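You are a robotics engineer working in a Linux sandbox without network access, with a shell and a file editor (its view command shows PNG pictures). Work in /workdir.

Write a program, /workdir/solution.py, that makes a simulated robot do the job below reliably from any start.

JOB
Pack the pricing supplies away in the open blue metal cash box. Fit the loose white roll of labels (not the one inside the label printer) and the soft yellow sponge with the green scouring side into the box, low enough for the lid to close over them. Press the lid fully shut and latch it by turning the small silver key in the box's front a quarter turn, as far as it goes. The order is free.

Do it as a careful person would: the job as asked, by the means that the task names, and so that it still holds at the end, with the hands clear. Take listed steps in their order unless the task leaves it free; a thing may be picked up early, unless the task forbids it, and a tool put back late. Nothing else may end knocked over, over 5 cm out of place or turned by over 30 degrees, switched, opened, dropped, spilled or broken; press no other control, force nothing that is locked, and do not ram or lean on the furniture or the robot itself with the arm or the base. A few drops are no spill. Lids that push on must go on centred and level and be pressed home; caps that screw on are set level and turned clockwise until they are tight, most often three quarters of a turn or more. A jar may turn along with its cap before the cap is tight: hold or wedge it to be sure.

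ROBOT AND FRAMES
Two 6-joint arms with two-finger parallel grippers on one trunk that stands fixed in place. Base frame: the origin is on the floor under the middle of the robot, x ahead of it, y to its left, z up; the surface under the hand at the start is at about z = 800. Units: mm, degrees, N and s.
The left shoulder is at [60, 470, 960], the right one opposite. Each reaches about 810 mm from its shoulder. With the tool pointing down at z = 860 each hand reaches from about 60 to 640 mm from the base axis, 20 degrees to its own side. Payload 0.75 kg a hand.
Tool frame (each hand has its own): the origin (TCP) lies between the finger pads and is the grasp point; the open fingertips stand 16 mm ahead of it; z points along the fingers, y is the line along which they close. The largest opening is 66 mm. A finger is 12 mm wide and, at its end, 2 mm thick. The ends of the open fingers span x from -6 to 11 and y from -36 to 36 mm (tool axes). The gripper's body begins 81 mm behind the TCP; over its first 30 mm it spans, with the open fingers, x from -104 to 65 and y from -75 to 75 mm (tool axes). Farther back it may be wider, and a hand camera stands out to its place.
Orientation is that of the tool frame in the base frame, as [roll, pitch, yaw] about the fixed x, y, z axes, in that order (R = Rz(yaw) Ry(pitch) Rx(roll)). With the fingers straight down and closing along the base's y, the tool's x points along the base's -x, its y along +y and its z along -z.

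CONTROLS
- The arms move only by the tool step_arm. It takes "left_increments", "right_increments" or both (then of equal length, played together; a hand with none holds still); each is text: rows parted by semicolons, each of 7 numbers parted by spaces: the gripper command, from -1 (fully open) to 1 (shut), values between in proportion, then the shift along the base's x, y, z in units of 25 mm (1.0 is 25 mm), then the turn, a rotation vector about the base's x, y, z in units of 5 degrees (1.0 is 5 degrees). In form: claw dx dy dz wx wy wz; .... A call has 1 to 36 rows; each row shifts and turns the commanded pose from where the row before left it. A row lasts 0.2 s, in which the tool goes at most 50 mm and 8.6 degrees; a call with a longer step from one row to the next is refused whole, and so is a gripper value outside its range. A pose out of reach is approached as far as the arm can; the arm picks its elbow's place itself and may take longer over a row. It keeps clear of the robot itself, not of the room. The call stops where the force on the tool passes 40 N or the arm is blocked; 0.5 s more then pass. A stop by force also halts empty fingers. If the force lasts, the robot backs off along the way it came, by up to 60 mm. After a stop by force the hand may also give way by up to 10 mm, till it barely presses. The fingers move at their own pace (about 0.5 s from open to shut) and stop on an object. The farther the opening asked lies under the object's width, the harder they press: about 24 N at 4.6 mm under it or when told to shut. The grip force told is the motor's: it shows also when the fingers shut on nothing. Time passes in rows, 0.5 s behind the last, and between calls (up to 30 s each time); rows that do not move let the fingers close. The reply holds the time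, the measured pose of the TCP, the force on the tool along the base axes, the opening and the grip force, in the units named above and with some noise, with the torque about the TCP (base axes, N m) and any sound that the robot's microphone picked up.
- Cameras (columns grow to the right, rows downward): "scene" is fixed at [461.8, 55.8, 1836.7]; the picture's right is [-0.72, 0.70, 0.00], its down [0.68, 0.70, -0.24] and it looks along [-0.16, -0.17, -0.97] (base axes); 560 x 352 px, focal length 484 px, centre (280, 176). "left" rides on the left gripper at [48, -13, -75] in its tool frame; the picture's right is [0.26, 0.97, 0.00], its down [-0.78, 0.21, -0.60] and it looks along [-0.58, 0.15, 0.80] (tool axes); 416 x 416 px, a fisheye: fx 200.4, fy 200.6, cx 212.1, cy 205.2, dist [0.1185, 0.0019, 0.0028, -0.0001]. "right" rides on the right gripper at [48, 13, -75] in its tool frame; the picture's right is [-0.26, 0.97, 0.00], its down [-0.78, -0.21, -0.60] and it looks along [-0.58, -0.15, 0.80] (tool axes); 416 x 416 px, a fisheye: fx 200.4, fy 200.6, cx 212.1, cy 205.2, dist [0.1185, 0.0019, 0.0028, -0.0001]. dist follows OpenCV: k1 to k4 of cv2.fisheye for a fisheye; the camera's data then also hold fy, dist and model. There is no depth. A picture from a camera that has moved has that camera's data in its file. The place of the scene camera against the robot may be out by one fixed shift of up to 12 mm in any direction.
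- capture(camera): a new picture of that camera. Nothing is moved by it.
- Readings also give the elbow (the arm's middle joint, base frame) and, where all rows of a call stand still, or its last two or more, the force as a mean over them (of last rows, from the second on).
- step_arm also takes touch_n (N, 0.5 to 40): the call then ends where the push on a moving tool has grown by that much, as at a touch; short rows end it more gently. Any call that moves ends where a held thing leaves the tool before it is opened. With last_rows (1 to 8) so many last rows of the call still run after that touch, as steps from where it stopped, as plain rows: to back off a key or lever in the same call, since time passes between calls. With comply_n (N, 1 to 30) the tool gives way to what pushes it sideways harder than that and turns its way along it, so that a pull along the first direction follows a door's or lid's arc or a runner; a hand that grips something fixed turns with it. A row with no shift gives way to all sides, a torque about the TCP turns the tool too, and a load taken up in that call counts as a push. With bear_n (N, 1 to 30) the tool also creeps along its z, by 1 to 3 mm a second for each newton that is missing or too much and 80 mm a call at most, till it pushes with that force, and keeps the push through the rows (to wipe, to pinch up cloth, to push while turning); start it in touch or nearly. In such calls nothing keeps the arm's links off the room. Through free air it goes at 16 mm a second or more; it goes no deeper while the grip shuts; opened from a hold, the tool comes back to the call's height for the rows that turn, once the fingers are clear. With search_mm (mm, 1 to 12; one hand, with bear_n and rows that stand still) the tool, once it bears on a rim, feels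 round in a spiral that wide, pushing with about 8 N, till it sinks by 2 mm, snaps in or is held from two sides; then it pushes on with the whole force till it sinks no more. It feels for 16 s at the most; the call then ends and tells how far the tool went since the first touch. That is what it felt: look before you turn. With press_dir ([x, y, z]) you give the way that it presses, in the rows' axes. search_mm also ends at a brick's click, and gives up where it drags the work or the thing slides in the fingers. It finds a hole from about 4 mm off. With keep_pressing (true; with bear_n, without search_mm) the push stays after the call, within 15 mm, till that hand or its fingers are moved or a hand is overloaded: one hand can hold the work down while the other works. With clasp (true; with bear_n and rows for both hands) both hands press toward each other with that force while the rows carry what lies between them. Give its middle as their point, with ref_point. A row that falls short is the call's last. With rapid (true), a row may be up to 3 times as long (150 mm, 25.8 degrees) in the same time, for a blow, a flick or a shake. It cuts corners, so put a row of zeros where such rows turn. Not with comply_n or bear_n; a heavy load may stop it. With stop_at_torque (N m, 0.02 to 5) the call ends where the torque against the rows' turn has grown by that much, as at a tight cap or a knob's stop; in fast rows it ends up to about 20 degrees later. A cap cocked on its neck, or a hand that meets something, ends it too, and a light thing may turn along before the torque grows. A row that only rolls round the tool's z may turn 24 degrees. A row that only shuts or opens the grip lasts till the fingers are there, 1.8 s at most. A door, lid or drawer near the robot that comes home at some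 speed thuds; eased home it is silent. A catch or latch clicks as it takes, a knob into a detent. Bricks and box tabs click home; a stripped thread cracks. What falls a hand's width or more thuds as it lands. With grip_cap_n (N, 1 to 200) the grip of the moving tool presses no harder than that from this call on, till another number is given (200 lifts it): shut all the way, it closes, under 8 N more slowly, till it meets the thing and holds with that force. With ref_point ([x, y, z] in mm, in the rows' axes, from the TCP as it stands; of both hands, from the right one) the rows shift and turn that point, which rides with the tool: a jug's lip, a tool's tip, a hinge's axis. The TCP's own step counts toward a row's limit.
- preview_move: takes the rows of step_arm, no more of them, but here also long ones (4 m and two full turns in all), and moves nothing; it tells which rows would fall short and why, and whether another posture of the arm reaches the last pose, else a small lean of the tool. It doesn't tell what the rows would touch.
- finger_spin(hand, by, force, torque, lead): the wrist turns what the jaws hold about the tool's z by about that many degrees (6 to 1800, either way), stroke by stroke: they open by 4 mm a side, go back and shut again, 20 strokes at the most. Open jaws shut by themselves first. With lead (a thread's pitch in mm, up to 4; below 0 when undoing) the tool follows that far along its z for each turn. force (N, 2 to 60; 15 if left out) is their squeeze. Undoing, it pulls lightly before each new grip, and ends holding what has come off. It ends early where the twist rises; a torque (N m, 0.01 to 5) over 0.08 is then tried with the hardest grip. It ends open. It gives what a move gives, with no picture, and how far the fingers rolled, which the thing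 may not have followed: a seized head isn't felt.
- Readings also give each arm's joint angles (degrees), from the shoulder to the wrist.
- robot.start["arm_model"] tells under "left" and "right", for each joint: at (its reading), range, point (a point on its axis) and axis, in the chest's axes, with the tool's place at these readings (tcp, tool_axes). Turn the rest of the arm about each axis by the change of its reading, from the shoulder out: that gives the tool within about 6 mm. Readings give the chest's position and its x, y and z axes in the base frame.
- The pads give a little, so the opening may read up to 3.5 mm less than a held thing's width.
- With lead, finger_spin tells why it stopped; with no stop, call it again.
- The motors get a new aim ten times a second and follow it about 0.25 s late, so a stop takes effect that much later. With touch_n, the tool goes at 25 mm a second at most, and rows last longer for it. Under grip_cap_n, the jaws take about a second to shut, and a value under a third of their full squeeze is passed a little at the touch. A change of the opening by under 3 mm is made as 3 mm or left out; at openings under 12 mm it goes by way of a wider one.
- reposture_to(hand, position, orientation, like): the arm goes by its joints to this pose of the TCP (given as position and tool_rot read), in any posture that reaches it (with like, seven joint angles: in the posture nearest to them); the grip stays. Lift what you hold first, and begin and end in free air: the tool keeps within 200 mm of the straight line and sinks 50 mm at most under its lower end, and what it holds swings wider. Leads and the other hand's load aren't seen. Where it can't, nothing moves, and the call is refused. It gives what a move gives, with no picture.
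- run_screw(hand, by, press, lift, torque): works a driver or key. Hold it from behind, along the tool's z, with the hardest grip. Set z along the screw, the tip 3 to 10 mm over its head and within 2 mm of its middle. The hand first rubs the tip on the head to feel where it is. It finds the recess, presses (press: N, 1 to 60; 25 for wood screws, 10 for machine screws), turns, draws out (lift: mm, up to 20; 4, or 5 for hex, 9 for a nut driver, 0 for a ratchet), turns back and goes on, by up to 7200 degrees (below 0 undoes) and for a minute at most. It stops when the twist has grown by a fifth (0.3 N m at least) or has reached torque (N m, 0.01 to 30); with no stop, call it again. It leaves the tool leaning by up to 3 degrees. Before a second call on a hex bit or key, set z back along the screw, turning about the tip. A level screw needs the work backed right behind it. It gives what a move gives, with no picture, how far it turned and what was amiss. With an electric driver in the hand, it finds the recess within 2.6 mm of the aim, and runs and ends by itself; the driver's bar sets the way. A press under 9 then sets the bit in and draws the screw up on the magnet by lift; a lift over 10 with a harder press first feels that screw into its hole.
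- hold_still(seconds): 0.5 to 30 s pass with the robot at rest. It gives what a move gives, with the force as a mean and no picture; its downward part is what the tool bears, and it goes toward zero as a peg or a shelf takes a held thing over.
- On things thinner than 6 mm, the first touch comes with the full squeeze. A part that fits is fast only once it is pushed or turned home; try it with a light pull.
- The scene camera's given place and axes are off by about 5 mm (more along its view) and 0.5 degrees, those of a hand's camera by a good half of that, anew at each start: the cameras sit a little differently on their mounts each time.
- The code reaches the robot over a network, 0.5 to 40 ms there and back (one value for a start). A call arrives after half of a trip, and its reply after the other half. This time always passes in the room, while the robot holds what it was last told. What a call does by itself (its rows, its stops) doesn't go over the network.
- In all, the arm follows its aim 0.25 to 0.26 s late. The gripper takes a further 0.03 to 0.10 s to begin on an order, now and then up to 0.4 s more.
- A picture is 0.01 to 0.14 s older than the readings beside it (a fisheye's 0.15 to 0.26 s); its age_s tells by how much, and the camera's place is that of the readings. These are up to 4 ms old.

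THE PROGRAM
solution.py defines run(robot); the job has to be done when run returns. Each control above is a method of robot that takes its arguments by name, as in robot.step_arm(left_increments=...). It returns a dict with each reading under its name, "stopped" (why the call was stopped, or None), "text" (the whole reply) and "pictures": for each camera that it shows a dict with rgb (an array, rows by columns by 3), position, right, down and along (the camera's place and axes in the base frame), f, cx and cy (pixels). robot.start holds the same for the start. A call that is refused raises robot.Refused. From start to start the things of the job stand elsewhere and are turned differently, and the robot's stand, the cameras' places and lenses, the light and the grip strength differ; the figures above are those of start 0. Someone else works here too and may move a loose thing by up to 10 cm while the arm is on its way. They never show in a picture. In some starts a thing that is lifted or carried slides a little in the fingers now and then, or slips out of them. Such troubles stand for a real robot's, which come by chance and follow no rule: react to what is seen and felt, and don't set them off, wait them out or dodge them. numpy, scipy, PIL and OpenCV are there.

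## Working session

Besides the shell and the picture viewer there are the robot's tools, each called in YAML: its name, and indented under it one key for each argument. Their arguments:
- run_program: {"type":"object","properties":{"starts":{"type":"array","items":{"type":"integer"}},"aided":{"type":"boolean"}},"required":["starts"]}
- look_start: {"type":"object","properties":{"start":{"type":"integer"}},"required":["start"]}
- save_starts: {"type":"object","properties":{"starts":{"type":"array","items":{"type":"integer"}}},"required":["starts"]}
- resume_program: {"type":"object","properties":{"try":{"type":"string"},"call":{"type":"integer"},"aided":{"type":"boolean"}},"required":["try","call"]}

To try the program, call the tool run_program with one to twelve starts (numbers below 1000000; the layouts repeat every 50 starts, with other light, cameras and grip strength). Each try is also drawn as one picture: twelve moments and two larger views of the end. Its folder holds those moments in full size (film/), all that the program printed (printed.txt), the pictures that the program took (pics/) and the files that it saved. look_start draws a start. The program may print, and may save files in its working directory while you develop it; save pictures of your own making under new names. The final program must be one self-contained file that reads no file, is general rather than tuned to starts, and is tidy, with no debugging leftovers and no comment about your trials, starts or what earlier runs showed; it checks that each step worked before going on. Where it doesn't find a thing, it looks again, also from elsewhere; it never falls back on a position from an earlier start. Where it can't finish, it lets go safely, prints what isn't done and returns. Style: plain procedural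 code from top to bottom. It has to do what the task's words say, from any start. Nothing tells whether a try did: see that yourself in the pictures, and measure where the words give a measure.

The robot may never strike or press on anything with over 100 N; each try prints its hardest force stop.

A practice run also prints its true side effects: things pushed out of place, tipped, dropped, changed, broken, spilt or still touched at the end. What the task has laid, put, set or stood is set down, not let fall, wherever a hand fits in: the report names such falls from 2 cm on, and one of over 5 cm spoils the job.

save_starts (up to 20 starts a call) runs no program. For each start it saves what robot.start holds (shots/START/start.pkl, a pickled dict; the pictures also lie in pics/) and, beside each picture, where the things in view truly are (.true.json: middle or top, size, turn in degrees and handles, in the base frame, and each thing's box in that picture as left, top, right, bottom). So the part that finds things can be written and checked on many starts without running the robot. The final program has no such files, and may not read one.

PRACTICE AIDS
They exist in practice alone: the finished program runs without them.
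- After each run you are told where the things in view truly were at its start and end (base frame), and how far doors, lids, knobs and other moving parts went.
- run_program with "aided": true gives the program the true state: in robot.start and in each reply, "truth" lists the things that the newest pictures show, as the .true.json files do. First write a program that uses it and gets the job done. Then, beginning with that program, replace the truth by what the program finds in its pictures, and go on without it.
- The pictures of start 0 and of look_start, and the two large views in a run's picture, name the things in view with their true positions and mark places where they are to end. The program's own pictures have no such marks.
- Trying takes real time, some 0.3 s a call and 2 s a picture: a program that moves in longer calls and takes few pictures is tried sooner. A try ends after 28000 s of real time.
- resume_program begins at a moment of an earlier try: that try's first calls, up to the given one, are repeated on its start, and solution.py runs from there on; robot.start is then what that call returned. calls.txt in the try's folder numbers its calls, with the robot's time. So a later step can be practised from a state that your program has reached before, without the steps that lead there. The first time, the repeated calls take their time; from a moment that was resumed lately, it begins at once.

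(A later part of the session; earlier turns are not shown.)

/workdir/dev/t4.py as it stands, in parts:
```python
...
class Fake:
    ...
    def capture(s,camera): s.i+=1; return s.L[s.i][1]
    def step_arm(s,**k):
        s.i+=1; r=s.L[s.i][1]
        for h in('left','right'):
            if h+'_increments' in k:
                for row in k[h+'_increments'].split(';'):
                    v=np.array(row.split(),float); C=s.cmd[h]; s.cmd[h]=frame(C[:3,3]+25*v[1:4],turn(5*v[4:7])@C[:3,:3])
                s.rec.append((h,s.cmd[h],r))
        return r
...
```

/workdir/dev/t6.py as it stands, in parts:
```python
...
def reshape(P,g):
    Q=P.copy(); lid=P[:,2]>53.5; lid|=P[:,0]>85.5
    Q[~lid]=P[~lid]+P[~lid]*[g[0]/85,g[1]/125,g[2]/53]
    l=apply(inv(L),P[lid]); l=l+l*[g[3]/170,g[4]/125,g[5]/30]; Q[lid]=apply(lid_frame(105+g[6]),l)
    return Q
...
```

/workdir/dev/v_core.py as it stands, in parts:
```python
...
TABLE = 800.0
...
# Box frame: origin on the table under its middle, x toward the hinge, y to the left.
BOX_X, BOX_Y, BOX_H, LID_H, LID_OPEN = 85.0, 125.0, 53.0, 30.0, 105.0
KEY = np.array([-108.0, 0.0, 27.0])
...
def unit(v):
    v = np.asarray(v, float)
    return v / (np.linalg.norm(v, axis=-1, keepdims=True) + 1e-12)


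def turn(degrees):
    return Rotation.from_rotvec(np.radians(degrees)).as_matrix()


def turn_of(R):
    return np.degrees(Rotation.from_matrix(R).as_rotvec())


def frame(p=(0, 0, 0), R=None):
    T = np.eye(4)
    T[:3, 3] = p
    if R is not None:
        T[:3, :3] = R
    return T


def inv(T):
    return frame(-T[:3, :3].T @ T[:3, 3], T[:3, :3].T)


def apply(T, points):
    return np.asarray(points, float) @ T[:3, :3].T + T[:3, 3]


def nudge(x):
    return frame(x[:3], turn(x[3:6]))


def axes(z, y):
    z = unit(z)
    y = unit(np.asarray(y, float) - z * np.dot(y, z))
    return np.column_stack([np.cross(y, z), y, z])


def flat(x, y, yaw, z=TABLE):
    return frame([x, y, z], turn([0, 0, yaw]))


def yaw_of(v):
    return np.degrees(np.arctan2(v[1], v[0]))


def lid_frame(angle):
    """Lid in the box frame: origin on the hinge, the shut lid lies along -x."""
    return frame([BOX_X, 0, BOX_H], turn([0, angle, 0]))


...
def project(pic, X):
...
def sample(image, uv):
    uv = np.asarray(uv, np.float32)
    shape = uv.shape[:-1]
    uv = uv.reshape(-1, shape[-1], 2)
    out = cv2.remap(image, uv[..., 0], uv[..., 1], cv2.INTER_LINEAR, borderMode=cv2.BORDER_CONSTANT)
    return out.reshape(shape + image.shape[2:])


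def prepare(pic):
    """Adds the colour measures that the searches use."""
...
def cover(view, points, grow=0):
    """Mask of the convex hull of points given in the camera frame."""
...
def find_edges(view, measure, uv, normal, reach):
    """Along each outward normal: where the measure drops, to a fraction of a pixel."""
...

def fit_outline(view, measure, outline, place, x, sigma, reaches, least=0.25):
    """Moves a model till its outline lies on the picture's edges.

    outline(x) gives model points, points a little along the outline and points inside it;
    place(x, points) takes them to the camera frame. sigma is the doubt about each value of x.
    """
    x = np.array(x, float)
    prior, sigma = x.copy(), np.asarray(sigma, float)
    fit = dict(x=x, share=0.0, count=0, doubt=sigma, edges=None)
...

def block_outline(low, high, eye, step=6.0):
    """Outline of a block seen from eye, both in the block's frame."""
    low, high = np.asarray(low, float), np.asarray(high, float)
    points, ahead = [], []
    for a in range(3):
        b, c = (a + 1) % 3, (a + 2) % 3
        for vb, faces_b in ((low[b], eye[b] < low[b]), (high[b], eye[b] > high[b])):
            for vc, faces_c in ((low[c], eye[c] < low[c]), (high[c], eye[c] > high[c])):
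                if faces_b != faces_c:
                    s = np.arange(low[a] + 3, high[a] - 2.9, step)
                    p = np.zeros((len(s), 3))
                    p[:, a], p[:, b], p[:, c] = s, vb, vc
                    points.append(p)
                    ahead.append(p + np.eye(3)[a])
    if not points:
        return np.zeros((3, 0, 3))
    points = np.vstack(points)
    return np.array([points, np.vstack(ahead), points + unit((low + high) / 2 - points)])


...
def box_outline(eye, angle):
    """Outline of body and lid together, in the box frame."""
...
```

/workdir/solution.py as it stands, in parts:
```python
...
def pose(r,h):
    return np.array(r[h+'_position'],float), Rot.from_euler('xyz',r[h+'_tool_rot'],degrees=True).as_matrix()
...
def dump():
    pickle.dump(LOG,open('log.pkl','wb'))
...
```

```bash
cd /workdir; python3 - <<'E'
s=open('dev/v_core.py').read()
s=s.replace('''BOX_X, BOX_Y, BOX_H, LID_H, LID_OPEN = 85.0, 125.0, 53.0, 30.0, 105.0''','''BOX_X, BOX_Y, BOX_H, HINGE_H, LID_H, LID_OPEN = 85.0, 125.0, 52.0, 53.0, 30.0, 105.0''')
s=s.replace('return frame([BOX_X, 0, BOX_H], turn([0, angle, 0]))','return frame([BOX_X, 0, HINGE_H], turn([0, angle, 0]))')
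s=s.replace('''def turn(degrees):
    return Rotation.from_rotvec(np.radians(degrees)).as_matrix()
''','''def turn(degrees):
    return cv2.Rodrigues(np.radians(np.asarray(degrees, float)))[0]
''')
a=s.index('def fit_outline'); b=s.index('def block_outline')
s=s[:a]+'''def fit_outline(view, measure, outline, place, x, doubt, reaches, least=0.25):
    """Moves a model till its outline lies on the picture's edges.

    outline(x) gives model points, points a little along the outline and points inside it;
    place(x, points) takes them to the camera frame. doubt is the spread or covariance of x.
    """
    size = len(x)
    x = np.append(np.asarray(x, float), 0.0)  # the last value is the blur's shift of all edges
    prior, doubt = x.copy(), np.asarray(doubt, float)
    trust = np.diag(np.append(np.zeros(size), 4.0))
    trust[:size, :size] = np.linalg.inv(doubt if doubt.ndim == 2 else np.diag(doubt**2))
    failed = dict(x=prior[:size], share=0.0, count=0)
    for reach in reaches:
        points, ahead, inside = outline(x[:size])
        if len(points) < 8:
            return failed
        uv = project(view, place(x[:size], points))
        along = unit(project(view, place(x[:size], ahead)) - uv)
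        normal = np.stack([along[:, 1], -along[:, 0]], 1)
        outward = (normal * (uv - project(view, place(x[:size], inside)))).sum(1) > 0
        normal *= np.where(outward, 1, -1)[:, None]
        offset, strength, seen = find_edges(view, measure, uv, normal, reach)
        good = strength > least
        if good.sum() < 8:
            return failed
        goal, normal, points = (uv + offset[:, None] * normal)[good], normal[good], points[good]

        def misses(x):
            return ((project(view, place(x[:size], points)) - goal) * normal).sum(1) + x[size]

        scale = max(0.7, reach / 4)
        for _ in range(4):
            miss = misses(x)
            J = np.stack([misses(x + 0.01 * e) - miss for e in np.eye(size + 1)], 1) / 0.01
            w = 1 / (1 + (miss / (1.5 * scale)) ** 2) ** 2 / (2.0 * scale) ** 2
            H = J.T @ (J * w[:, None]) + trust
            x = x - np.linalg.solve(H, J.T @ (w * miss) + trust @ (x - prior))
    near = np.abs(misses(x)) < 1.3
    return dict(x=x[:size], share=near.sum() / max(seen.sum(), near.sum(), 1), count=int(near.sum()),
                cov=np.linalg.inv(H)[:size, :size], edges=goal[near])


'''+s[b:]
open('dev/p1_core.py','w').write(s)
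E
cat > dev/p2_arm.py <<'E'


# ---------------------------------------------------------------- the arms

HANDS = ("left", "right")
JOINTS = [0, 1, 3, 4, 5, 6]
FRICTION = np.array([0.12, 1.0, 0.38, 0.15, 0.12, 0.15])  # degrees by which a joint trails its aim
TOOL_AXES = np.array([[0.0, 0, 1], [0, 1, 0], [-1, 0, 0]])
TIP = np.array([3.0, 0.0, 15.0])
X, Y, Z = np.eye(3)

arms = {}
world = {}


class Trouble(Exception):
    """A step did not work out."""


def set_up(robot):
    """The belief holds, for each arm, 6 joint offsets, 4 sags and 3 camera turns; then the box's pose."""
    world.clear()
    arm_doubt = [1.2, 0.7, 0.7, 2.0, 2.0, 2.2, 0.05, 0.1, 0.4, 0.4, 0.3, 0.3, 0.3]
    world.update(robot=robot, lid=LID_OPEN, belief=np.zeros(30),
                 cov=np.diag(np.square(arm_doubt * 2 + [15.0, 15.0, 1.5, 2.0])))
    for index, hand in enumerate(HANDS):
        model = robot.start["arm_model"][hand]
        shoulder, elbow, wrist = np.array(model["point"])[[1, 3, 5]]
        upper, fore = elbow - shoulder, wrist - elbow
        side = 1 if hand == "right" else -1
        eye = np.array([-0.577, -0.153 * side, 0.8025])
        across = np.array([-0.256 * side, 0.9667, 0.0])
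        arms[hand] = dict(
            side=side, part=slice(13 * index, 13 * index + 13), limits=np.array(model["range"])[JOINTS],
            shoulder=shoulder + robot.start["chest position"], upper=np.linalg.norm(upper),
            fore=np.linalg.norm(fore), hand=np.linalg.norm(model["tcp"] - wrist),
            crank=model["at"][3] - np.degrees(np.arccos(unit(upper) @ unit(fore))),
            nominal=frame([48.2, 12.8 * side, -75.5], axes(eye, np.cross(eye, across))), mounts=[],
            aim=read_frame(robot.start, hand), droop=np.zeros(6), way=np.zeros(6), grip=-1.0, load=None)
        arms[hand]["mount"] = arms[hand]["nominal"]
    take_readings(robot.start)


def read_frame(reply, hand):
    return frame(reply[hand + "_position"],
                 Rotation.from_euler("xyz", reply[hand + "_tool_rot"], degrees=True).as_matrix())


def take_readings(reply):
    for hand, arm in arms.items():
        told = np.array(reply[hand + "_joint angles"])[JOINTS]
        q = inverse(hand, read_frame(reply, hand), told)
        arm["q"] = q if q is not None and np.abs(q - told).max() < 1 else told
        arm["width"] = reply[hand + "_width"]
        arm["force"] = np.array(reply.get(hand + "_mean force", reply[hand + "_force"]))
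    return reply


def forward(hand, q):
    """Tool frame, elbow, wrist and the joints' axes at these angles."""
    arm = arms[hand]
    swing = turn(Z * arm["side"] * q[0])
    elbow = arm["shoulder"] + arm["upper"] * (swing @ turn(Y * (q[1] - 90 + arm["crank"])))[:, 0]
    fore = swing @ turn(Y * (q[1] + q[2] - 90))
    wrist = elbow + arm["fore"] * fore[:, 0]
    rolled = fore @ turn(X * arm["side"] * q[3])
    R = rolled @ turn(Y * q[4]) @ turn(X * arm["side"] * q[5]) @ TOOL_AXES
    hinges = np.array([Z * arm["side"], swing[:, 1], swing[:, 1], fore[:, 0] * arm["side"],
                       rolled[:, 1], R[:, 2] * arm["side"]])
    return frame(wrist + arm["hand"] * R[:, 2], R), elbow, wrist, hinges


def inverse(hand, T, like):
    arm = arms[hand]
    d = T[:3, 3] - arm["hand"] * T[:3, 2] - arm["shoulder"]
    a, b, span = arm["upper"], arm["fore"], np.linalg.norm(d)
    if not 20 < span < a + b:
        return None
    bend = np.degrees(np.arccos((span**2 - a**2 - b**2) / (2 * a * b)))
    rise = np.degrees(np.arcsin(d[2] / span) + np.arccos((span**2 + a**2 - b**2) / (2 * a * span)))
    first = [arm["side"] * yaw_of(d), 90 - arm["crank"] - rise, bend + arm["crank"]]
    W = (turn(Z * yaw_of(d)) @ turn(Y * (first[1] + first[2] - 90))).T @ T[:3, :3] @ TOOL_AXES.T
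    last = np.degrees([arm["side"] * np.arctan2(W[1, 0], -W[2, 0]), np.arccos(np.clip(W[0, 0], -1, 1)),
                       arm["side"] * np.arctan2(W[0, 1], W[0, 2])])
    options = np.array([first + list(last), first + list(last * [1, -1, 1] + [180, 0, 180])])
    options[:, [3, 5]] = (options[:, [3, 5]] + 180) % 360 - 180
    return options[np.argmin(np.abs(options - like).sum(1))]


def joint_errors(hand, q, belief):
    """By how much the links lie off the motors' angles: offsets, and sag under the arm's weight."""
    values = belief[arms[hand]["part"]]
    T, elbow, wrist, hinges = forward(hand, q)
    shoulder, palm = arms[hand]["shoulder"], 0.6 * wrist + 0.4 * T[:3, 3]
    moments = np.array([1.3 * (elbow - shoulder) / 2 + (elbow + wrist) / 2 + 1.1 * palm - 2.1 * shoulder,
                        (wrist - elbow) / 2 + 1.1 * (palm - elbow), 1.1 * (palm - wrist), 1.1 * (palm - wrist)])
    torques = (np.cross(moments, -0.0098 * Z) * hinges[1:5]).sum(1)
    return values[:6] + np.concatenate([[0], values[6:10] * (torques - [6.5, 2.5, 0, 0]), [0]])


def tool(hand, q=None, belief=None):
    """Where the tool truly is."""
    q = arms[hand]["q"] if q is None else q
    return forward(hand, q + joint_errors(hand, q, world["belief"] if belief is None else belief))[0]


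def angles_for(hand, T, like=None):
    """Motor angles that truly bring the tool to T; None where the arm can't take them well."""
    like = arms[hand]["q"] if like is None else like
    q = inverse(hand, T, like)
    if q is None:
        return None
    q = q - joint_errors(hand, q, world["belief"])
    low, high = arms[hand]["limits"].T
    return q if np.all(q > low + 4) and np.all(q < high - 4) and q[2] > 28 else None


def send(hand, aims, rest, **options):
    arm, rows = arms[hand], []
    for aim in aims:
        shift = aim[:3, 3] - arm["aim"][:3, 3]
        twist = turn_of(aim[:3, :3] @ arm["aim"][:3, :3].T)
        parts = int(max(np.linalg.norm(shift) / 48, np.linalg.norm(twist) / 8.2)) + 1
        rows += [[arm["grip"], *(shift / 25 / parts), *(twist / 5 / parts)]] * parts
        arm["aim"] = aim
    rows += [[arm["grip"], 0, 0, 0, 0, 0, 0]] * rest
    calls = (len(rows) - 1) // 36 + 1
    for chunk in np.array_split(np.array(rows), calls):
        text = "; ".join(" ".join("%.4f" % value for value in row) for row in chunk)
        reply = take_readings(world["robot"].step_arm(**{hand + "_increments": text}, **options))
        if reply["stopped"]:
            break
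    if reply["stopped"] or "bear_n" in options:
        arm["aim"] = forward(hand, arm["q"] + arm["droop"])[0]
        arm["way"] = np.zeros(6)
    return reply


def follow(hand, path, free=True, rest=1, **options):
    """Drives through motor angles, leading each joint by its friction."""
    arm, aims = arms[hand], []
    mark = arm["q"].copy()
    for q in path:
        moved = np.abs(q - mark) > 0.12
        arm["way"] = np.where(moved, np.sign(q - mark), arm["way"])
        mark = np.where(moved, q, mark)
        aims.append(forward(hand, q + arm["droop"] + arm["way"] * FRICTION)[0])
    reply = send(hand, aims, rest, **options)
    if free and not reply["stopped"]:
        arm["droop"] = np.clip(arm["droop"] + path[-1] - arm["q"], -5, 5)
    return reply


def between(A, B, step):
    """Poses on the straight way from A to B, step mm apart at most."""
    twist = turn_of(B[:3, :3] @ A[:3, :3].T)
    count = int(max(np.linalg.norm(B[:3, 3] - A[:3, 3]) / step, np.linalg.norm(twist) / min(6, step / 2))) + 1
    return [frame(A[:3, 3] + (B[:3, 3] - A[:3, 3]) * t, turn(twist * t) @ A[:3, :3])
            for t in np.arange(1, count + 1) / count]


def path_through(hand, poses, like=None):
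    path = []
    for T in poses:
        like = angles_for(hand, T, like)
        if like is None:
            return None
        path.append(like)
    return path


def line(hand, goals, step=15.0, **options):
    """Straight moves through the goals."""
    poses = [tool(hand)]
    for goal in goals:
        poses += between(poses[-1], goal, step)
    path = path_through(hand, poses[1:])
    if path is None:
        raise Trouble("the %s arm can't reach that far" % hand)
    return follow(hand, path, **options)


def settle(hand, goal, within=1.2, tries=4):
    for _ in range(tries):
        if np.linalg.norm(tool(hand)[:3, 3] - goal[:3, 3]) < within:
            break
        line(hand, [goal])


def set_fingers(hand, width, **options):
    arms[hand]["grip"] = float(np.clip(1 - width / 33, -1, 1))
    return send(hand, [], 3, **options)


def shifted(T, shift):
    return frame(T[:3, 3] + shift, T[:3, :3])
E
cat > dev/p3_see.py <<'E'


# ---------------------------------------------------------------- seeing the fingers and the box

FINGER_NEAR = [(-6.6, -30), (-2.5, 16.0), (8.1, 15.7), (24.4, -30)]  # x, z of the open finger's outline
FINGER_FAR = [(-10.7, -30), (-1.5, 14.2), (8.5, 14.2), (22.4, -30)]


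def measure_mount(hand, view):
    """Finds from the open fingers' outline how the camera sits on the hand."""
    arm, parts = arms[hand], []
    for corners, y in ((FINGER_NEAR, 33 * arm["side"]), (FINGER_FAR, -33 * arm["side"])):
        c = np.array([[x, y, z] for x, z in corners])
        for a, b, t in ((c[0], c[1], np.linspace(0, 0.93, 14)), (c[1], c[2], np.linspace(0.25, 0.75, 5)),
                        (c[3], c[2], np.linspace(0, 0.9, 14))):
            p = a + (b - a) * t[:, None]
            parts.append([p, p + unit(b - a), p + unit(c.mean(0) - p)])
    outline = np.concatenate(parts, 1)
    dark = np.clip((105 - view["smooth"].max(2)) / 45, 0, 1) * (1 - view["blue"])
    fit = fit_outline(view, dark, lambda x: outline, lambda x, p: apply(inv(shifted(arm["nominal"], x)), p),
                      np.zeros(3), [3, 3, 3], (14, 14, 8, 4, 2, 2))
    if fit["share"] > 0.7:
        arm["mounts"].append(fit["x"])
        arm["mount"] = shifted(arm["nominal"], np.median(arm["mounts"], 0))


def finger_blocks(width):
    """Corner points of the fingers and their carriages, in the tool frame."""
    blocks = []
    for s in (1, -1):
        blocks.append([[x, s * (width / 2 + y), z] for x, y, z in (
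            (-2, 0, 16), (8, 0, 16), (8, 2, 16), (-2, 2, 16), (-13, 0, -56), (30, 0, -56), (30, 22, -50), (-13, 22, -50))])
        blocks.append([[x, s * (width / 2 + y), z] for x in (-12, 33) for y in (0, 32) for z in (-52, -80)])
    return np.array(blocks)


def eye_frame(hand, belief):
    """The hand's pose as its camera has it; the camera itself is this times the mount."""
    return tool(hand, None, belief) @ frame(R=turn(belief[arms[hand]["part"]][10:]))


def look(camera, pic=None):
    view = prepare(pic or world["robot"].capture(camera=camera)["pictures"][camera])
    view["hand"] = camera if camera in HANDS else None
    hidden = view["smooth"].max(2) < 60
    if view["hand"]:
        arm = arms[camera]
        if arm["width"] > 65 and len(arm["mounts"]) < 7:
            measure_mount(camera, view)
        view["camera"] = eye_frame(camera, world["belief"]) @ arm["mount"]
        hidden = np.any([cover(view, apply(inv(arm["mount"]), block), 7)
                         for block in finger_blocks(arm["width"])], 0) & (view["smooth"].max(2) < 110)
    view["free"][hidden & (view["blue"] < 0.5) & (view["green"] < 0.5)] = 0
    return view


def box_frame(belief=None):
    x, y, yaw, rise = (world["belief"] if belief is None else belief)[26:]
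    return flat(x, y, yaw, TABLE + rise)


def search_box(view):
    """Lays the box over the picture's blue at many places and turns; gives the best as x, y, yaw."""
    across = np.linspace(-BOX_Y + 6, BOX_Y - 6, 9)
    body = [[x, y, BOX_H] for x in np.linspace(-BOX_X + 6, BOX_X - 6, 7) for y in across]
    lid = [[-a, y, LID_H / 2] for a in np.linspace(20, 2 * BOX_X - 6, 5) for y in across]
    points = np.vstack([body, apply(lid_frame(world["lid"]), lid)])
    votes = cv2.GaussianBlur((view["blue"] - 0.4) * view["free"], (0, 0), 1.5)
    places = np.mgrid[300:721:10, -350:351:10, 0:1].reshape(3, -1).T
    best, to_camera = (0.15, None), inv(view["camera"])
    for yaw in np.arange(-30, 31, 5):
        scores = sample(votes, project(view, apply(to_camera, places[:, None] + apply(flat(0, 0, yaw), points)))).mean(1)
        if scores.max() > best[0]:
            best = (scores.max(), [*places[scores.argmax(), :2], yaw])
    return best[1]


def fit_box_from_above(view, guess):
    def outline(x):
        return box_outline(apply(inv(flat(*x)), view["camera"][:3, 3]), world["lid"])

    return fit_outline(view, view["blue"], outline, lambda x, p: apply(inv(view["camera"]) @ flat(*x), p),
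                       [*guess, TABLE], [30, 30, 10, 15], (12, 8, 5, 3, 3))


def doubt_box(spread, yaw_spread):
    world["cov"][[26, 27, 28], [26, 27, 28]] += np.square([spread, spread, yaw_spread])


def sight_box(view):
    """Fits the box in a hand's picture, and learns from it the box's place and the arm's errors."""
    hand, belief, cov = view["hand"], world["belief"], world["cov"]
    mount = arms[hand]["mount"]

    def seen_from_box(belief):
        return inv(box_frame(belief)) @ eye_frame(hand, belief)

    expected = seen_from_box(belief)
    changes = [inv(expected) @ seen_from_box(belief + 0.01 * e) for e in np.eye(len(belief))]
    J = np.array([[*T[:3, 3], *turn_of(T[:3, :3])] for T in changes]).T / 0.01
    spread = J @ cov @ J.T + np.diag(np.square([1.5] * 3 + [0.4] * 3))
    fit = max((fit_outline(view, view["blue"],
                           lambda x: box_outline((expected @ nudge(x) @ mount)[:3, 3], world["lid"]),
                           lambda x, p: apply(inv(expected @ nudge(x) @ mount), p), np.zeros(6), spread, reaches)
               for reaches in ((30, 30, 20, 12, 6, 3, 3), (12, 8, 5, 3, 3))), key=lambda fit: fit["count"])
    view["box_fit"] = fit
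    if fit["share"] < 0.6 or fit["count"] < 40 or fit["x"] @ np.linalg.solve(spread, fit["x"]) > 60:
        return None
    gain = cov @ J.T @ np.linalg.inv(spread)
    world["belief"] = belief + gain @ fit["x"]
    world["cov"] = cov - gain @ (spread - fit["cov"]) @ gain.T
    eye = eye_frame(hand, world["belief"])
    view["camera"] = eye @ mount
    return eye @ inv(expected @ nudge(fit["x"]))
E
cat > dev/logger.py <<'E'


# ---- dev harness
import pickle as _pk, traceback as _tb
np.set_printoptions(precision=1, suppress=True, linewidth=200)
_LOG=[]
def dbg(*a):
    print(*a,file=open('trace.txt','a'))
class _Rob:
    def __init__(s,r): s._r=r; s.start=r.start; s.Refused=r.Refused; _LOG.append(('start',{},r.start)); s.n=0
    def __getattr__(s,n):
        f=getattr(s._r,n)
        def g(**k):
            r=f(**k); s.n+=1; _LOG.append((n,k,r))
            if n=='step_arm':
                h='left' if 'left_increments' in k else 'right'
                if r['stopped'] or 'sound' in r['text'] or 'hear' in r['text'] or len(k)>1:
                    dbg('   call',s.n,h,{a:b for a,b in k.items() if 'incr' not in a},'STOP' if r['stopped'] else '',r['stopped'],[l for l in r['text'].split('\n') if not l.startswith(('left','right','chest','clock'))])
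            return r
        return g
def TRUTH():
    T={}
    for n,k,r in _LOG:
        for t in r.get('truth',[]) or []: T[t['name']+('_top' if 'top' in t else '')]=t
    return T
def st(h,tag='',goal=None):
    T=tool(h); a=arms[h]
    dbg(tag,'#%d'%world['robot'].n,h,'p',T[:3,3],'err',(T[:3,3]-goal[:3,3]) if goal is not None else '','q',a['q'].round(0),'droop',a['droop'],'F',a['force'],'w',a['width'])
_run=run
def run(robot):
    try: _run(_Rob(robot))
    except Exception:
        dbg(_tb.format_exc()); raise
    finally: _pk.dump(_LOG,open('log.pkl','wb'))
E
cat > dev/e4.py <<'E'

def find_box():
    v=look('scene',world['robot'].start['pictures']['scene']); g=search_box(v); f=fit_box_from_above(v,g)
    dbg('scene box',g,f['x'],f['share']); world['belief'][26:29]=f['x'][:3]
def view_pose(hand,az,dist,pitch,roll):
    B=box_frame(); c=apply(B,[-10,0,0]); d=turn(Z*(world['belief'][28]+az*arms[hand]['side']))@[np.cos(np.radians(pitch)),0,-np.sin(np.radians(pitch))]
    return frame(c-dist*d,axes(d,np.cross(Z,d))@turn(Z*roll*arms[hand]['side']))
def sight(h,tag=''):
    v=look(h); B=sight_box(v); f=v['box_fit']
    dbg('sight',tag,h,'x',f['x'],round(f['share'],2),f['count'],'box',world['belief'][26:],'off',world['belief'][arms[h]['part']][:6],'local',None if B is None else B[:3,3])
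    return B
def calibrate(h):
    look(h,world['robot'].start['pictures'][h])
    for az,dist,pitch,roll in ((10,270,45,0),(45,250,60,25),(45,260,42,-30),(15,235,42,10)):
        G=view_pose(h,az,dist,pitch,roll); line(h,[G],30,rest=2); st(h,'view',G); sight(h)
def park(h):
    line(h,[frame([260,-arms[h]['side']*400,1060],axes(-Z,Y))],35)
def run(robot):
    set_up(robot); find_box()
    park('left'); calibrate('right'); 
    # side views of the hand
    park('right'); calibrate('left')
    B=box_frame(); h='left'
    d=unit([0.35,-0.75,-0.55])
    def at(a,y,b,ang): 
        R=axes(d,np.cross(Z,d)); return frame(apply(B@lid_frame(ang),[-a,y,b])-R@TIP,R)
    line(h,[shifted(tool(h),[0,150,80])],30)
    set_fingers(h,0)
    line(h,[at(140,230,60,105)],30); st(h,'beside'); look(h); look('scene')
    line(h,[at(140,95,60,105)],20); st(h,'behind'); look('scene')
    for ang in (95,85,75,65,55,45,30,15):
        G=at(140,95,45,ang); line(h,[G],8,free=False); st(h,'lid %d'%ang,G); look('scene'); dbg(TRUTH()['cash box lid']['now'],TRUTH()['cash box']['centre'])
    line(h,[shifted(tool(h),[0,0,60])],20); look('scene'); dbg(TRUTH()['cash box lid']['now'])
E
cat > dev/b.sh <<'E'
#!/bin/bash
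cd /workdir; cat dev/p1_core.py dev/p2_arm.py dev/p3_see.py "$@" dev/logger.py > solution.py
E
chmod +x dev/b.sh; dev/b.sh dev/e4.py; python3 - <<'E'
import pickle,time
exec(open('/workdir/solution.py').read())
import json
for s in range(30):
    class R: start=pickle.load(open(f'/workdir/shots/{s}/start.pkl','rb'))
    set_up(R); t=time.time()
    v=look('scene',R.start['pictures']['scene']); g=search_box(v); f=fit_box_from_above(v,g); world['belief'][26:29]=f['x'][:3]
    o=[]
    for h in HANDS:
        v=look(h,R.start['pictures'][h]); B=sight_box(v); o.append((B is not None,round(float(v['box_fit']['share']),2),v['box_fit']['count']))
    tr=[t for c in('scene','left','right') for t in json.load(open(f'/workdir/shots/{s}/pics/000_{c}.true.json'))['things'] if 'top' in t and t['name']=='cash box'][0]
    print(s,f['x']-[tr['top'][0]-7,tr['top'][1],tr['yaw']+90,800],round(f['share'],2),o,world['belief'][26:]-[tr['top'][0]-7,tr['top'][1],tr['yaw']+90,0],round(time.time()-t,1),np.abs(forward('left',np.array(R.start['left_joint angles'])[JOINTS])[0]-read_frame(R.start,'left')).max().round(2))
E
```

```text
0 [14.   5.4  0.  -5. ] 0.6 [(True, 0.9, 128), (True, 0.87, 137)] [ 2.5  0.8  0.7 -0.2] 0.3 0.22
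1 [  7.6   2.6  -0.  -10.4] 0.84 [(True, 0.86, 131), (True, 0.72, 111)] [9.3 1.8 0.3 0.1] 0.3 0.31
2 [12.6  7.1 -1.3  0.8] 0.95 [(True, 0.93, 140), (True, 0.92, 135)] [ 0.   3.6 -0.2 -0.1] 0.3 0.56
3 [-2.2 -0.1  0.2 -7.9] 0.61 [(True, 0.91, 127), (True, 0.86, 134)] [ 1.5 -0.2  0.3 -0.3] 0.3 0.32
4 [1.9 5.8 0.4 1.2] 0.83 [(True, 0.96, 148), (True, 0.77, 118)] [0.2 4.2 0.5 0. ] 0.3 0.8
5 [-14.5   3.3  -0.  -18.8] 0.7 [(True, 0.88, 116), (True, 0.75, 116)] [-10.1  -6.5  -0.7  -0.5] 0.3 0.24
6 [-2.7  8.4  0.2 -0.7] 0.74 [(True, 0.89, 126), (True, 0.91, 149)] [ 4.3 -4.4 -0.1 -0. ] 0.3 0.31
7 [ 1.5 -1.7 -0.3 -6.2] 0.71 [(True, 0.86, 114), (True, 0.85, 108)] [ 2.9 -2.6 -0.9 -0.1] 0.3 0.35
8 [ 1.   9.8 -0.4 -4.9] 0.72 [(True, 0.82, 119), (True, 0.82, 117)] [-3.9 -0.1  0.7  0. ] 0.3 0.21
9 [  9.9 -13.5   0.   -9.5] 0.69 [(True, 0.93, 117), (True, 0.73, 115)] [ 2.4 -2.9 -1.2  0.1] 0.3 0.46
10 [-10.3  -2.5  -0.1  -3.3] 0.78 [(True, 0.86, 132), (True, 0.86, 118)] [-6.8  2.   0.7 -0.2] 0.3 0.37
11 [-19.5   4.9   0.3   2.4] 0.69 [(True, 0.91, 117), (True, 0.8, 123)] [-7.8  0.6  0.3 -0.7] 0.3 0.38
12 [12.  -5.6  0.5 -8. ] 0.74 [(True, 0.9, 138), (True, 0.91, 119)] [5.4 3.2 0.1 0.2] 0.3 0.66
13 [ -7.2 -12.5   0.2  -5.6] 0.79 [(True, 0.92, 140), (True, 0.82, 112)] [ 3.9  3.6 -0.1  0.2] 0.3 0.35
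14 [13.5 -1.   0.2 -8.9] 0.71 [(True, 0.93, 127), (True, 0.84, 128)] [4.2 1.8 0.4 0.1] 0.3 0.28
15 [  1.9 -10.3  -0.4  -2.4] 0.75 [(True, 0.9, 138), (True, 0.79, 98)] [-0.2 -0.4 -0.8  0. ] 0.3 0.28
16 [ 1.3 -4.2  0.4 -4.3] 0.82 [(True, 0.95, 115), (True, 0.72, 86)] [-4.9  3.   0.8 -0.7] 0.3 0.47
17 [ 6.3  3.2  0.5 -8.7] 0.69 [(True, 0.91, 133), (True, 0.81, 124)] [-0.7  3.   0.1 -0.3] 0.3 0.24
18 [ -4.  -11.    0.2 -10.5] 0.74 [(True, 0.88, 94), (True, 0.83, 95)] [5.  0.8 0.4 0.3] 0.3 0.24
19 [ 6.2  3.2  0.1 -3. ] 0.82 [(True, 0.88, 138), (True, 0.8, 122)] [-1.8 10.4  1.1 -0.4] 0.3 0.37
20 [  4.  -14.   -0.2  -6.4] 0.63 [(True, 0.9, 129), (True, 0.85, 122)] [9.  1.5 0.4 0.2] 0.3 0.5
21 [-8.4 -7.8  0.2  2.6] 0.77 [(True, 0.89, 133), (True, 0.87, 124)] [ 1.  -1.3 -1.3 -0.1] 0.3 0.19
22 [-5.2  7.5 -0.4 -1. ] 0.96 [(True, 1.0, 128), (False, 0.92, 24)] [ 1.9  5.2 -1.  -0. ] 0.3 0.07
23 [ 4.1 -8.7 -0.1 -3.1] 0.69 [(True, 0.8, 89), (True, 0.84, 103)] [ 0.3  8.7  1.  -0. ] 0.3 0.34
24 [-23.9 -14.   -0.2 -10.9] 0.38 [(True, 0.85, 127), (True, 0.9, 136)] [ 1.5 -1.4  0.2  0.2] 0.3 0.26
25 [-19.3  12.   -0.1  -6.9] 0.78 [(True, 0.9, 149), (True, 0.79, 124)] [ 1.5 -4.6  0.7 -0. ] 0.3 0.35
26 [ 2.9 -3.7 -0.  -1.4] 0.92 [(True, 0.79, 102), (True, 0.9, 111)] [ 4.  -3.1 -0.1  0.2] 0.3 0.3
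27 [ 17.1  -1.5   0.6 -14.6] 0.6 [(True, 0.92, 133), (True, 0.82, 136)] [12.3 -1.7 -0.3  0.5] 0.3 0.48
28 [-10.8  -4.7  -0.2  -7.1] 0.77 [(True, 0.84, 104), (True, 0.78, 99)] [-2.3 -4.5 -1.  -0.2] 0.3 0.18
29 [ 5.7 -6.7 -0.4 -7.3] 0.81 [(True, 0.9, 139), (True, 0.88, 126)] [-0.2  1.8 -1.  -0.1] 0.3 0.49
```

```bash
cd /workdir; ls; ls dev runs; cat dev/b.sh; cat dev/p1_core.py
```

```text
dev
pics
runs
shots
solution.py
start0
dev:
a.png
b.sh
base.py
ds.pkl
e1.py
e2.py
e3.py
e4.py
geo.py
logger.py
m_left_0.png
m_left_12.png
m_left_24.png
m_right_0.png
m_right_12.png
m_right_24.png
m_scene_0.png
m_scene_12.png
m_scene_24.png
mont.py
p1_core.py
p2_arm.py
p3_see.py
sheet.py
summ.py
t1.py
t2.py
t3.py
t4.py
t5.py
t6.py
t7.py
v_core.py

runs:
003_start0
004_start0
004_start1
004_start3
005_start1
#!/bin/bash
cd /workdir; cat dev/p1_core.py dev/p2_arm.py dev/p3_see.py "$@" dev/logger.py > solution.py
import numpy as np
import cv2
from scipy.spatial.transform import Rotation

TABLE = 800.0
UP = np.array([0.0, 0.0, 1.0])

# Box frame: origin on the table under its middle, x toward the hinge, y to the left.
BOX_X, BOX_Y, BOX_H, HINGE_H, LID_H, LID_OPEN = 85.0, 125.0, 52.0, 53.0, 30.0, 105.0
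KEY = np.array([-108.0, 0.0, 27.0])
ROLL_R, ROLL_H, CORE_R = 29.0, 62.0, 12.0
SPONGE = np.array([45.0, 30.0, 29.0])


# ---------------------------------------------------------------- geometry

def unit(v):
    v = np.asarray(v, float)
    return v / (np.linalg.norm(v, axis=-1, keepdims=True) + 1e-12)


def turn(degrees):
    return cv2.Rodrigues(np.radians(np.asarray(degrees, float)))[0]


def turn_of(R):
    return np.degrees(Rotation.from_matrix(R).as_rotvec())


def frame(p=(0, 0, 0), R=None):
    T = np.eye(4)
    T[:3, 3] = p
    if R is not None:
        T[:3, :3] = R
    return T


def inv(T):
    return frame(-T[:3, :3].T @ T[:3, 3], T[:3, :3].T)


def apply(T, points):
    return np.asarray(points, float) @ T[:3, :3].T + T[:3, 3]


def nudge(x):
    return frame(x[:3], turn(x[3:6]))


def axes(z, y):
    z = unit(z)
    y = unit(np.asarray(y, float) - z * np.dot(y, z))
    return np.column_stack([np.cross(y, z), y, z])


def flat(x, y, yaw, z=TABLE):
    return frame([x, y, z], turn([0, 0, yaw]))


def yaw_of(v):
    return np.degrees(np.arctan2(v[1], v[0]))


def lid_frame(angle):
    """Lid in the box frame: origin on the hinge, the shut lid lies along -x."""
    return frame([BOX_X, 0, HINGE_H], turn([0, angle, 0]))


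# ---------------------------------------------------------------- pictures

def camera_frame(pic):
    u, _, v = np.linalg.svd(np.column_stack([pic["right"], pic["down"], pic["along"]]))
    return frame(pic["position"], u @ v)


def project(pic, X):
    if pic.get("model") == "fisheye":
        r = np.hypot(X[..., 0], X[..., 1]) + 1e-9
        t = np.minimum(np.arctan2(r, X[..., 2]), 1.7)
        k = pic["dist"]
        s = t * (1 + k[0] * t**2 + k[1] * t**4 + k[2] * t**6 + k[3] * t**8) / r
    else:
        s = 1 / np.maximum(X[..., 2], 1.0)
    return np.stack([pic["cx"] + pic["f"] * X[..., 0] * s,
                     pic["cy"] + pic.get("fy", pic["f"]) * X[..., 1] * s], -1)


def rays(pic, uv):
    uv = np.asarray(uv, float)
    x = (uv[..., 0] - pic["cx"]) / pic["f"]
    y = (uv[..., 1] - pic["cy"]) / pic.get("fy", pic["f"])
    if pic.get("model") != "fisheye":
        return unit(np.stack([x, y, np.ones_like(x)], -1))
    d = np.hypot(x, y) + 1e-9
    t, k = d.copy(), pic["dist"]
    for _ in range(8):
        t -= ((t * (1 + k[0] * t**2 + k[1] * t**4 + k[2] * t**6 + k[3] * t**8) - d)
              / (1 + 3 * k[0] * t**2 + 5 * k[1] * t**4 + 7 * k[2] * t**6 + 9 * k[3] * t**8))
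    return np.stack([x / d * np.sin(t), y / d * np.sin(t), np.cos(t)], -1)


def on_level(pic, camera, uv, z):
    d = rays(pic, uv) @ camera[:3, :3].T
    return camera[:3, 3] + d * ((z - camera[2, 3]) / np.minimum(d[..., 2], -1e-3))[..., None]


def sample(image, uv):
    uv = np.asarray(uv, np.float32)
    shape = uv.shape[:-1]
    uv = uv.reshape(-1, shape[-1], 2)
    out = cv2.remap(image, uv[..., 0], uv[..., 1], cv2.INTER_LINEAR, borderMode=cv2.BORDER_CONSTANT)
    return out.reshape(shape + image.shape[2:])


def prepare(pic):
    """Adds the colour measures that the searches use."""
    rgb = cv2.GaussianBlur(pic["rgb"].astype(np.float32), (0, 0), 0.6)
    r, g, b = rgb[..., 0], rgb[..., 1], rgb[..., 2]
    view = dict(pic, smooth=rgb, camera=camera_frame(pic))
    view["blue"] = np.clip(((b - g - 0.5 * np.abs(g - r)) / (b + 25) - 0.09) / 0.22, 0, 1)
    view["green"] = np.clip(((g - np.maximum(r, b)) / (g + 15) - 0.07) / 0.18, 0, 1)
    view["yellow"] = np.clip(((np.minimum(r, g) - b) / (g + 25) - 0.15) / 0.2, 0, 1)
    view["free"] = np.zeros(r.shape, np.float32)
    view["free"][2:-2, 2:-2] = 1
    if pic.get("model") == "fisheye":
        rows, cols = np.indices(r.shape)
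        view["free"][np.hypot(cols - pic["cx"], rows - pic["cy"]) > 232] = 0
    return view


def cover(view, points, grow=0):
    """Mask of the convex hull of points given in the camera frame."""
    points = np.asarray(points, float)
    pairs = np.linspace(points[:, None], points[None, :], 5).reshape(-1, 3)
    hull = cv2.convexHull(np.clip(project(view, pairs), -3000, 3000).astype(np.float32))
    mask = np.zeros(view["free"].shape, np.uint8)
    cv2.fillConvexPoly(mask, np.int32(np.round(hull)), 1)
    if grow:
        mask = cv2.dilate(mask, cv2.getStructuringElement(cv2.MORPH_ELLIPSE, (2 * grow + 1,) * 2))
    return mask > 0


# ---------------------------------------------------------------- fitting outlines

def find_edges(view, measure, uv, normal, reach):
    """Along each outward normal: where the measure drops, to a fraction of a pixel."""
    t = np.arange(-reach - 4, reach + 4.01, 0.5)
    line = uv[:, None] + t[None, :, None] * normal[:, None]
    values, free = sample(measure, line), sample(view["free"], line)
    total = np.cumsum(np.pad(values, ((0, 0), (1, 0))), 1)
    k = np.arange(8, len(t) - 8)
    drop = (total[:, k] - total[:, k - 5] - total[:, k + 6] + total[:, k + 1]) / 5
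    usable = np.minimum(np.minimum(free[:, k - 5], free[:, k + 5]), free[:, k]) > 0.99
    best = np.argmax(drop * usable * np.exp(-0.5 * (t[k] / reach) ** 2), 1)
    rows = np.arange(len(uv))
    strength = (drop * usable)[rows, best]
    fine = np.arange(-3, 3.01, 0.5)
    colours = sample(view["smooth"], uv[:, None] + (t[k][best][:, None] + fine)[..., None] * normal[:, None])
    way = colours[:, :3].mean(1) - colours[:, -3:].mean(1)
    slope = np.maximum(-np.diff(np.einsum("ijk,ik->ij", colours, unit(way)), axis=1), 0) ** 2 + 1e-9
    offset = t[k][best] + (slope * (fine[1:] - 0.25)).sum(1) / slope.sum(1)
    return offset, strength, sample(view["free"], uv[None])[0] > 0.99


def fit_outline(view, measure, outline, place, x, doubt, reaches, least=0.25):
    """Moves a model till its outline lies on the picture's edges.

    outline(x) gives model points, points a little along the outline and points inside it;
    place(x, points) takes them to the camera frame. doubt is the spread or covariance of x.
    """
    size = len(x)
    x = np.append(np.asarray(x, float), 0.0)  # the last value is the blur's shift of all edges
    prior, doubt = x.copy(), np.asarray(doubt, float)
    trust = np.diag(np.append(np.zeros(size), 4.0))
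    trust[:size, :size] = np.linalg.inv(doubt if doubt.ndim == 2 else np.diag(doubt**2))
    failed = dict(x=prior[:size], share=0.0, count=0)
    for reach in reaches:
        points, ahead, inside = outline(x[:size])
        if len(points) < 8:
            return failed
        uv = project(view, place(x[:size], points))
        along = unit(project(view, place(x[:size], ahead)) - uv)
        normal = np.stack([along[:, 1], -along[:, 0]], 1)
        outward = (normal * (uv - project(view, place(x[:size], inside)))).sum(1) > 0
        normal *= np.where(outward, 1, -1)[:, None]
        offset, strength, seen = find_edges(view, measure, uv, normal, reach)
        good = strength > least
        if good.sum() < 8:
            return failed
        goal, normal, points = (uv + offset[:, None] * normal)[good], normal[good], points[good]

        def misses(x):
            return ((project(view, place(x[:size], points)) - goal) * normal).sum(1) + x[size]

        scale = max(0.7, reach / 4)
        for _ in range(4):
            miss = misses(x)
            J = np.stack([misses(x + 0.01 * e) - miss for e in np.eye(size + 1)], 1) / 0.01
            w = 1 / (1 + (miss / (1.5 * scale)) ** 2) ** 2 / (2.0 * scale) ** 2
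            H = J.T @ (J * w[:, None]) + trust
            x = x - np.linalg.solve(H, J.T @ (w * miss) + trust @ (x - prior))
    near = np.abs(misses(x)) < 1.3
    return dict(x=x[:size], share=near.sum() / max(seen.sum(), near.sum(), 1), count=int(near.sum()),
                cov=np.linalg.inv(H)[:size, :size], edges=goal[near])


def block_outline(low, high, eye, step=6.0):
    """Outline of a block seen from eye, both in the block's frame."""
    low, high = np.asarray(low, float), np.asarray(high, float)
    points, ahead = [], []
    for a in range(3):
        b, c = (a + 1) % 3, (a + 2) % 3
        for vb, faces_b in ((low[b], eye[b] < low[b]), (high[b], eye[b] > high[b])):
            for vc, faces_c in ((low[c], eye[c] < low[c]), (high[c], eye[c] > high[c])):
                if faces_b != faces_c:
                    s = np.arange(low[a] + 3, high[a] - 2.9, step)
                    p = np.zeros((len(s), 3))
                    p[:, a], p[:, b], p[:, c] = s, vb, vc
                    points.append(p)
                    ahead.append(p + np.eye(3)[a])
    if not points:
        return np.zeros((3, 0, 3))
    points = np.vstack(points)
    return np.array([points, np.vstack(ahead), points + unit((low + high) / 2 - points)])


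def hits_block(low, high, eye, ways):
    ways = np.where(np.abs(ways) < 1e-9, 1e-9, ways)
    a, b = (np.asarray(low) - eye) / ways, (np.asarray(high) - eye) / ways
    leave = np.maximum(a, b).min(-1)
    return (np.minimum(a, b).max(-1) < leave) & (leave > 0)


def box_blocks(angle):
    return [(np.eye(4), np.array([-BOX_X, -BOX_Y, 0]), np.array([BOX_X, BOX_Y, BOX_H])),
            (lid_frame(angle), np.array([-2 * BOX_X, -BOX_Y, 0]), np.array([0, BOX_Y, LID_H]))]


def box_outline(eye, angle):
    """Outline of body and lid together, in the box frame."""
    blocks, parts = box_blocks(angle), []
    for (T, low, high), (other, other_low, other_high) in (blocks, blocks[::-1]):
        part = apply(T, block_outline(low, high, apply(inv(T), eye)))
        beyond = apply(inv(other), 3 * part[0] - 2 * part[2])
        other_eye = apply(inv(other), eye)
        parts.append(part[:, ~hits_block(other_low, other_high, other_eye, beyond - other_eye)])
    return np.concatenate(parts, 1)
```

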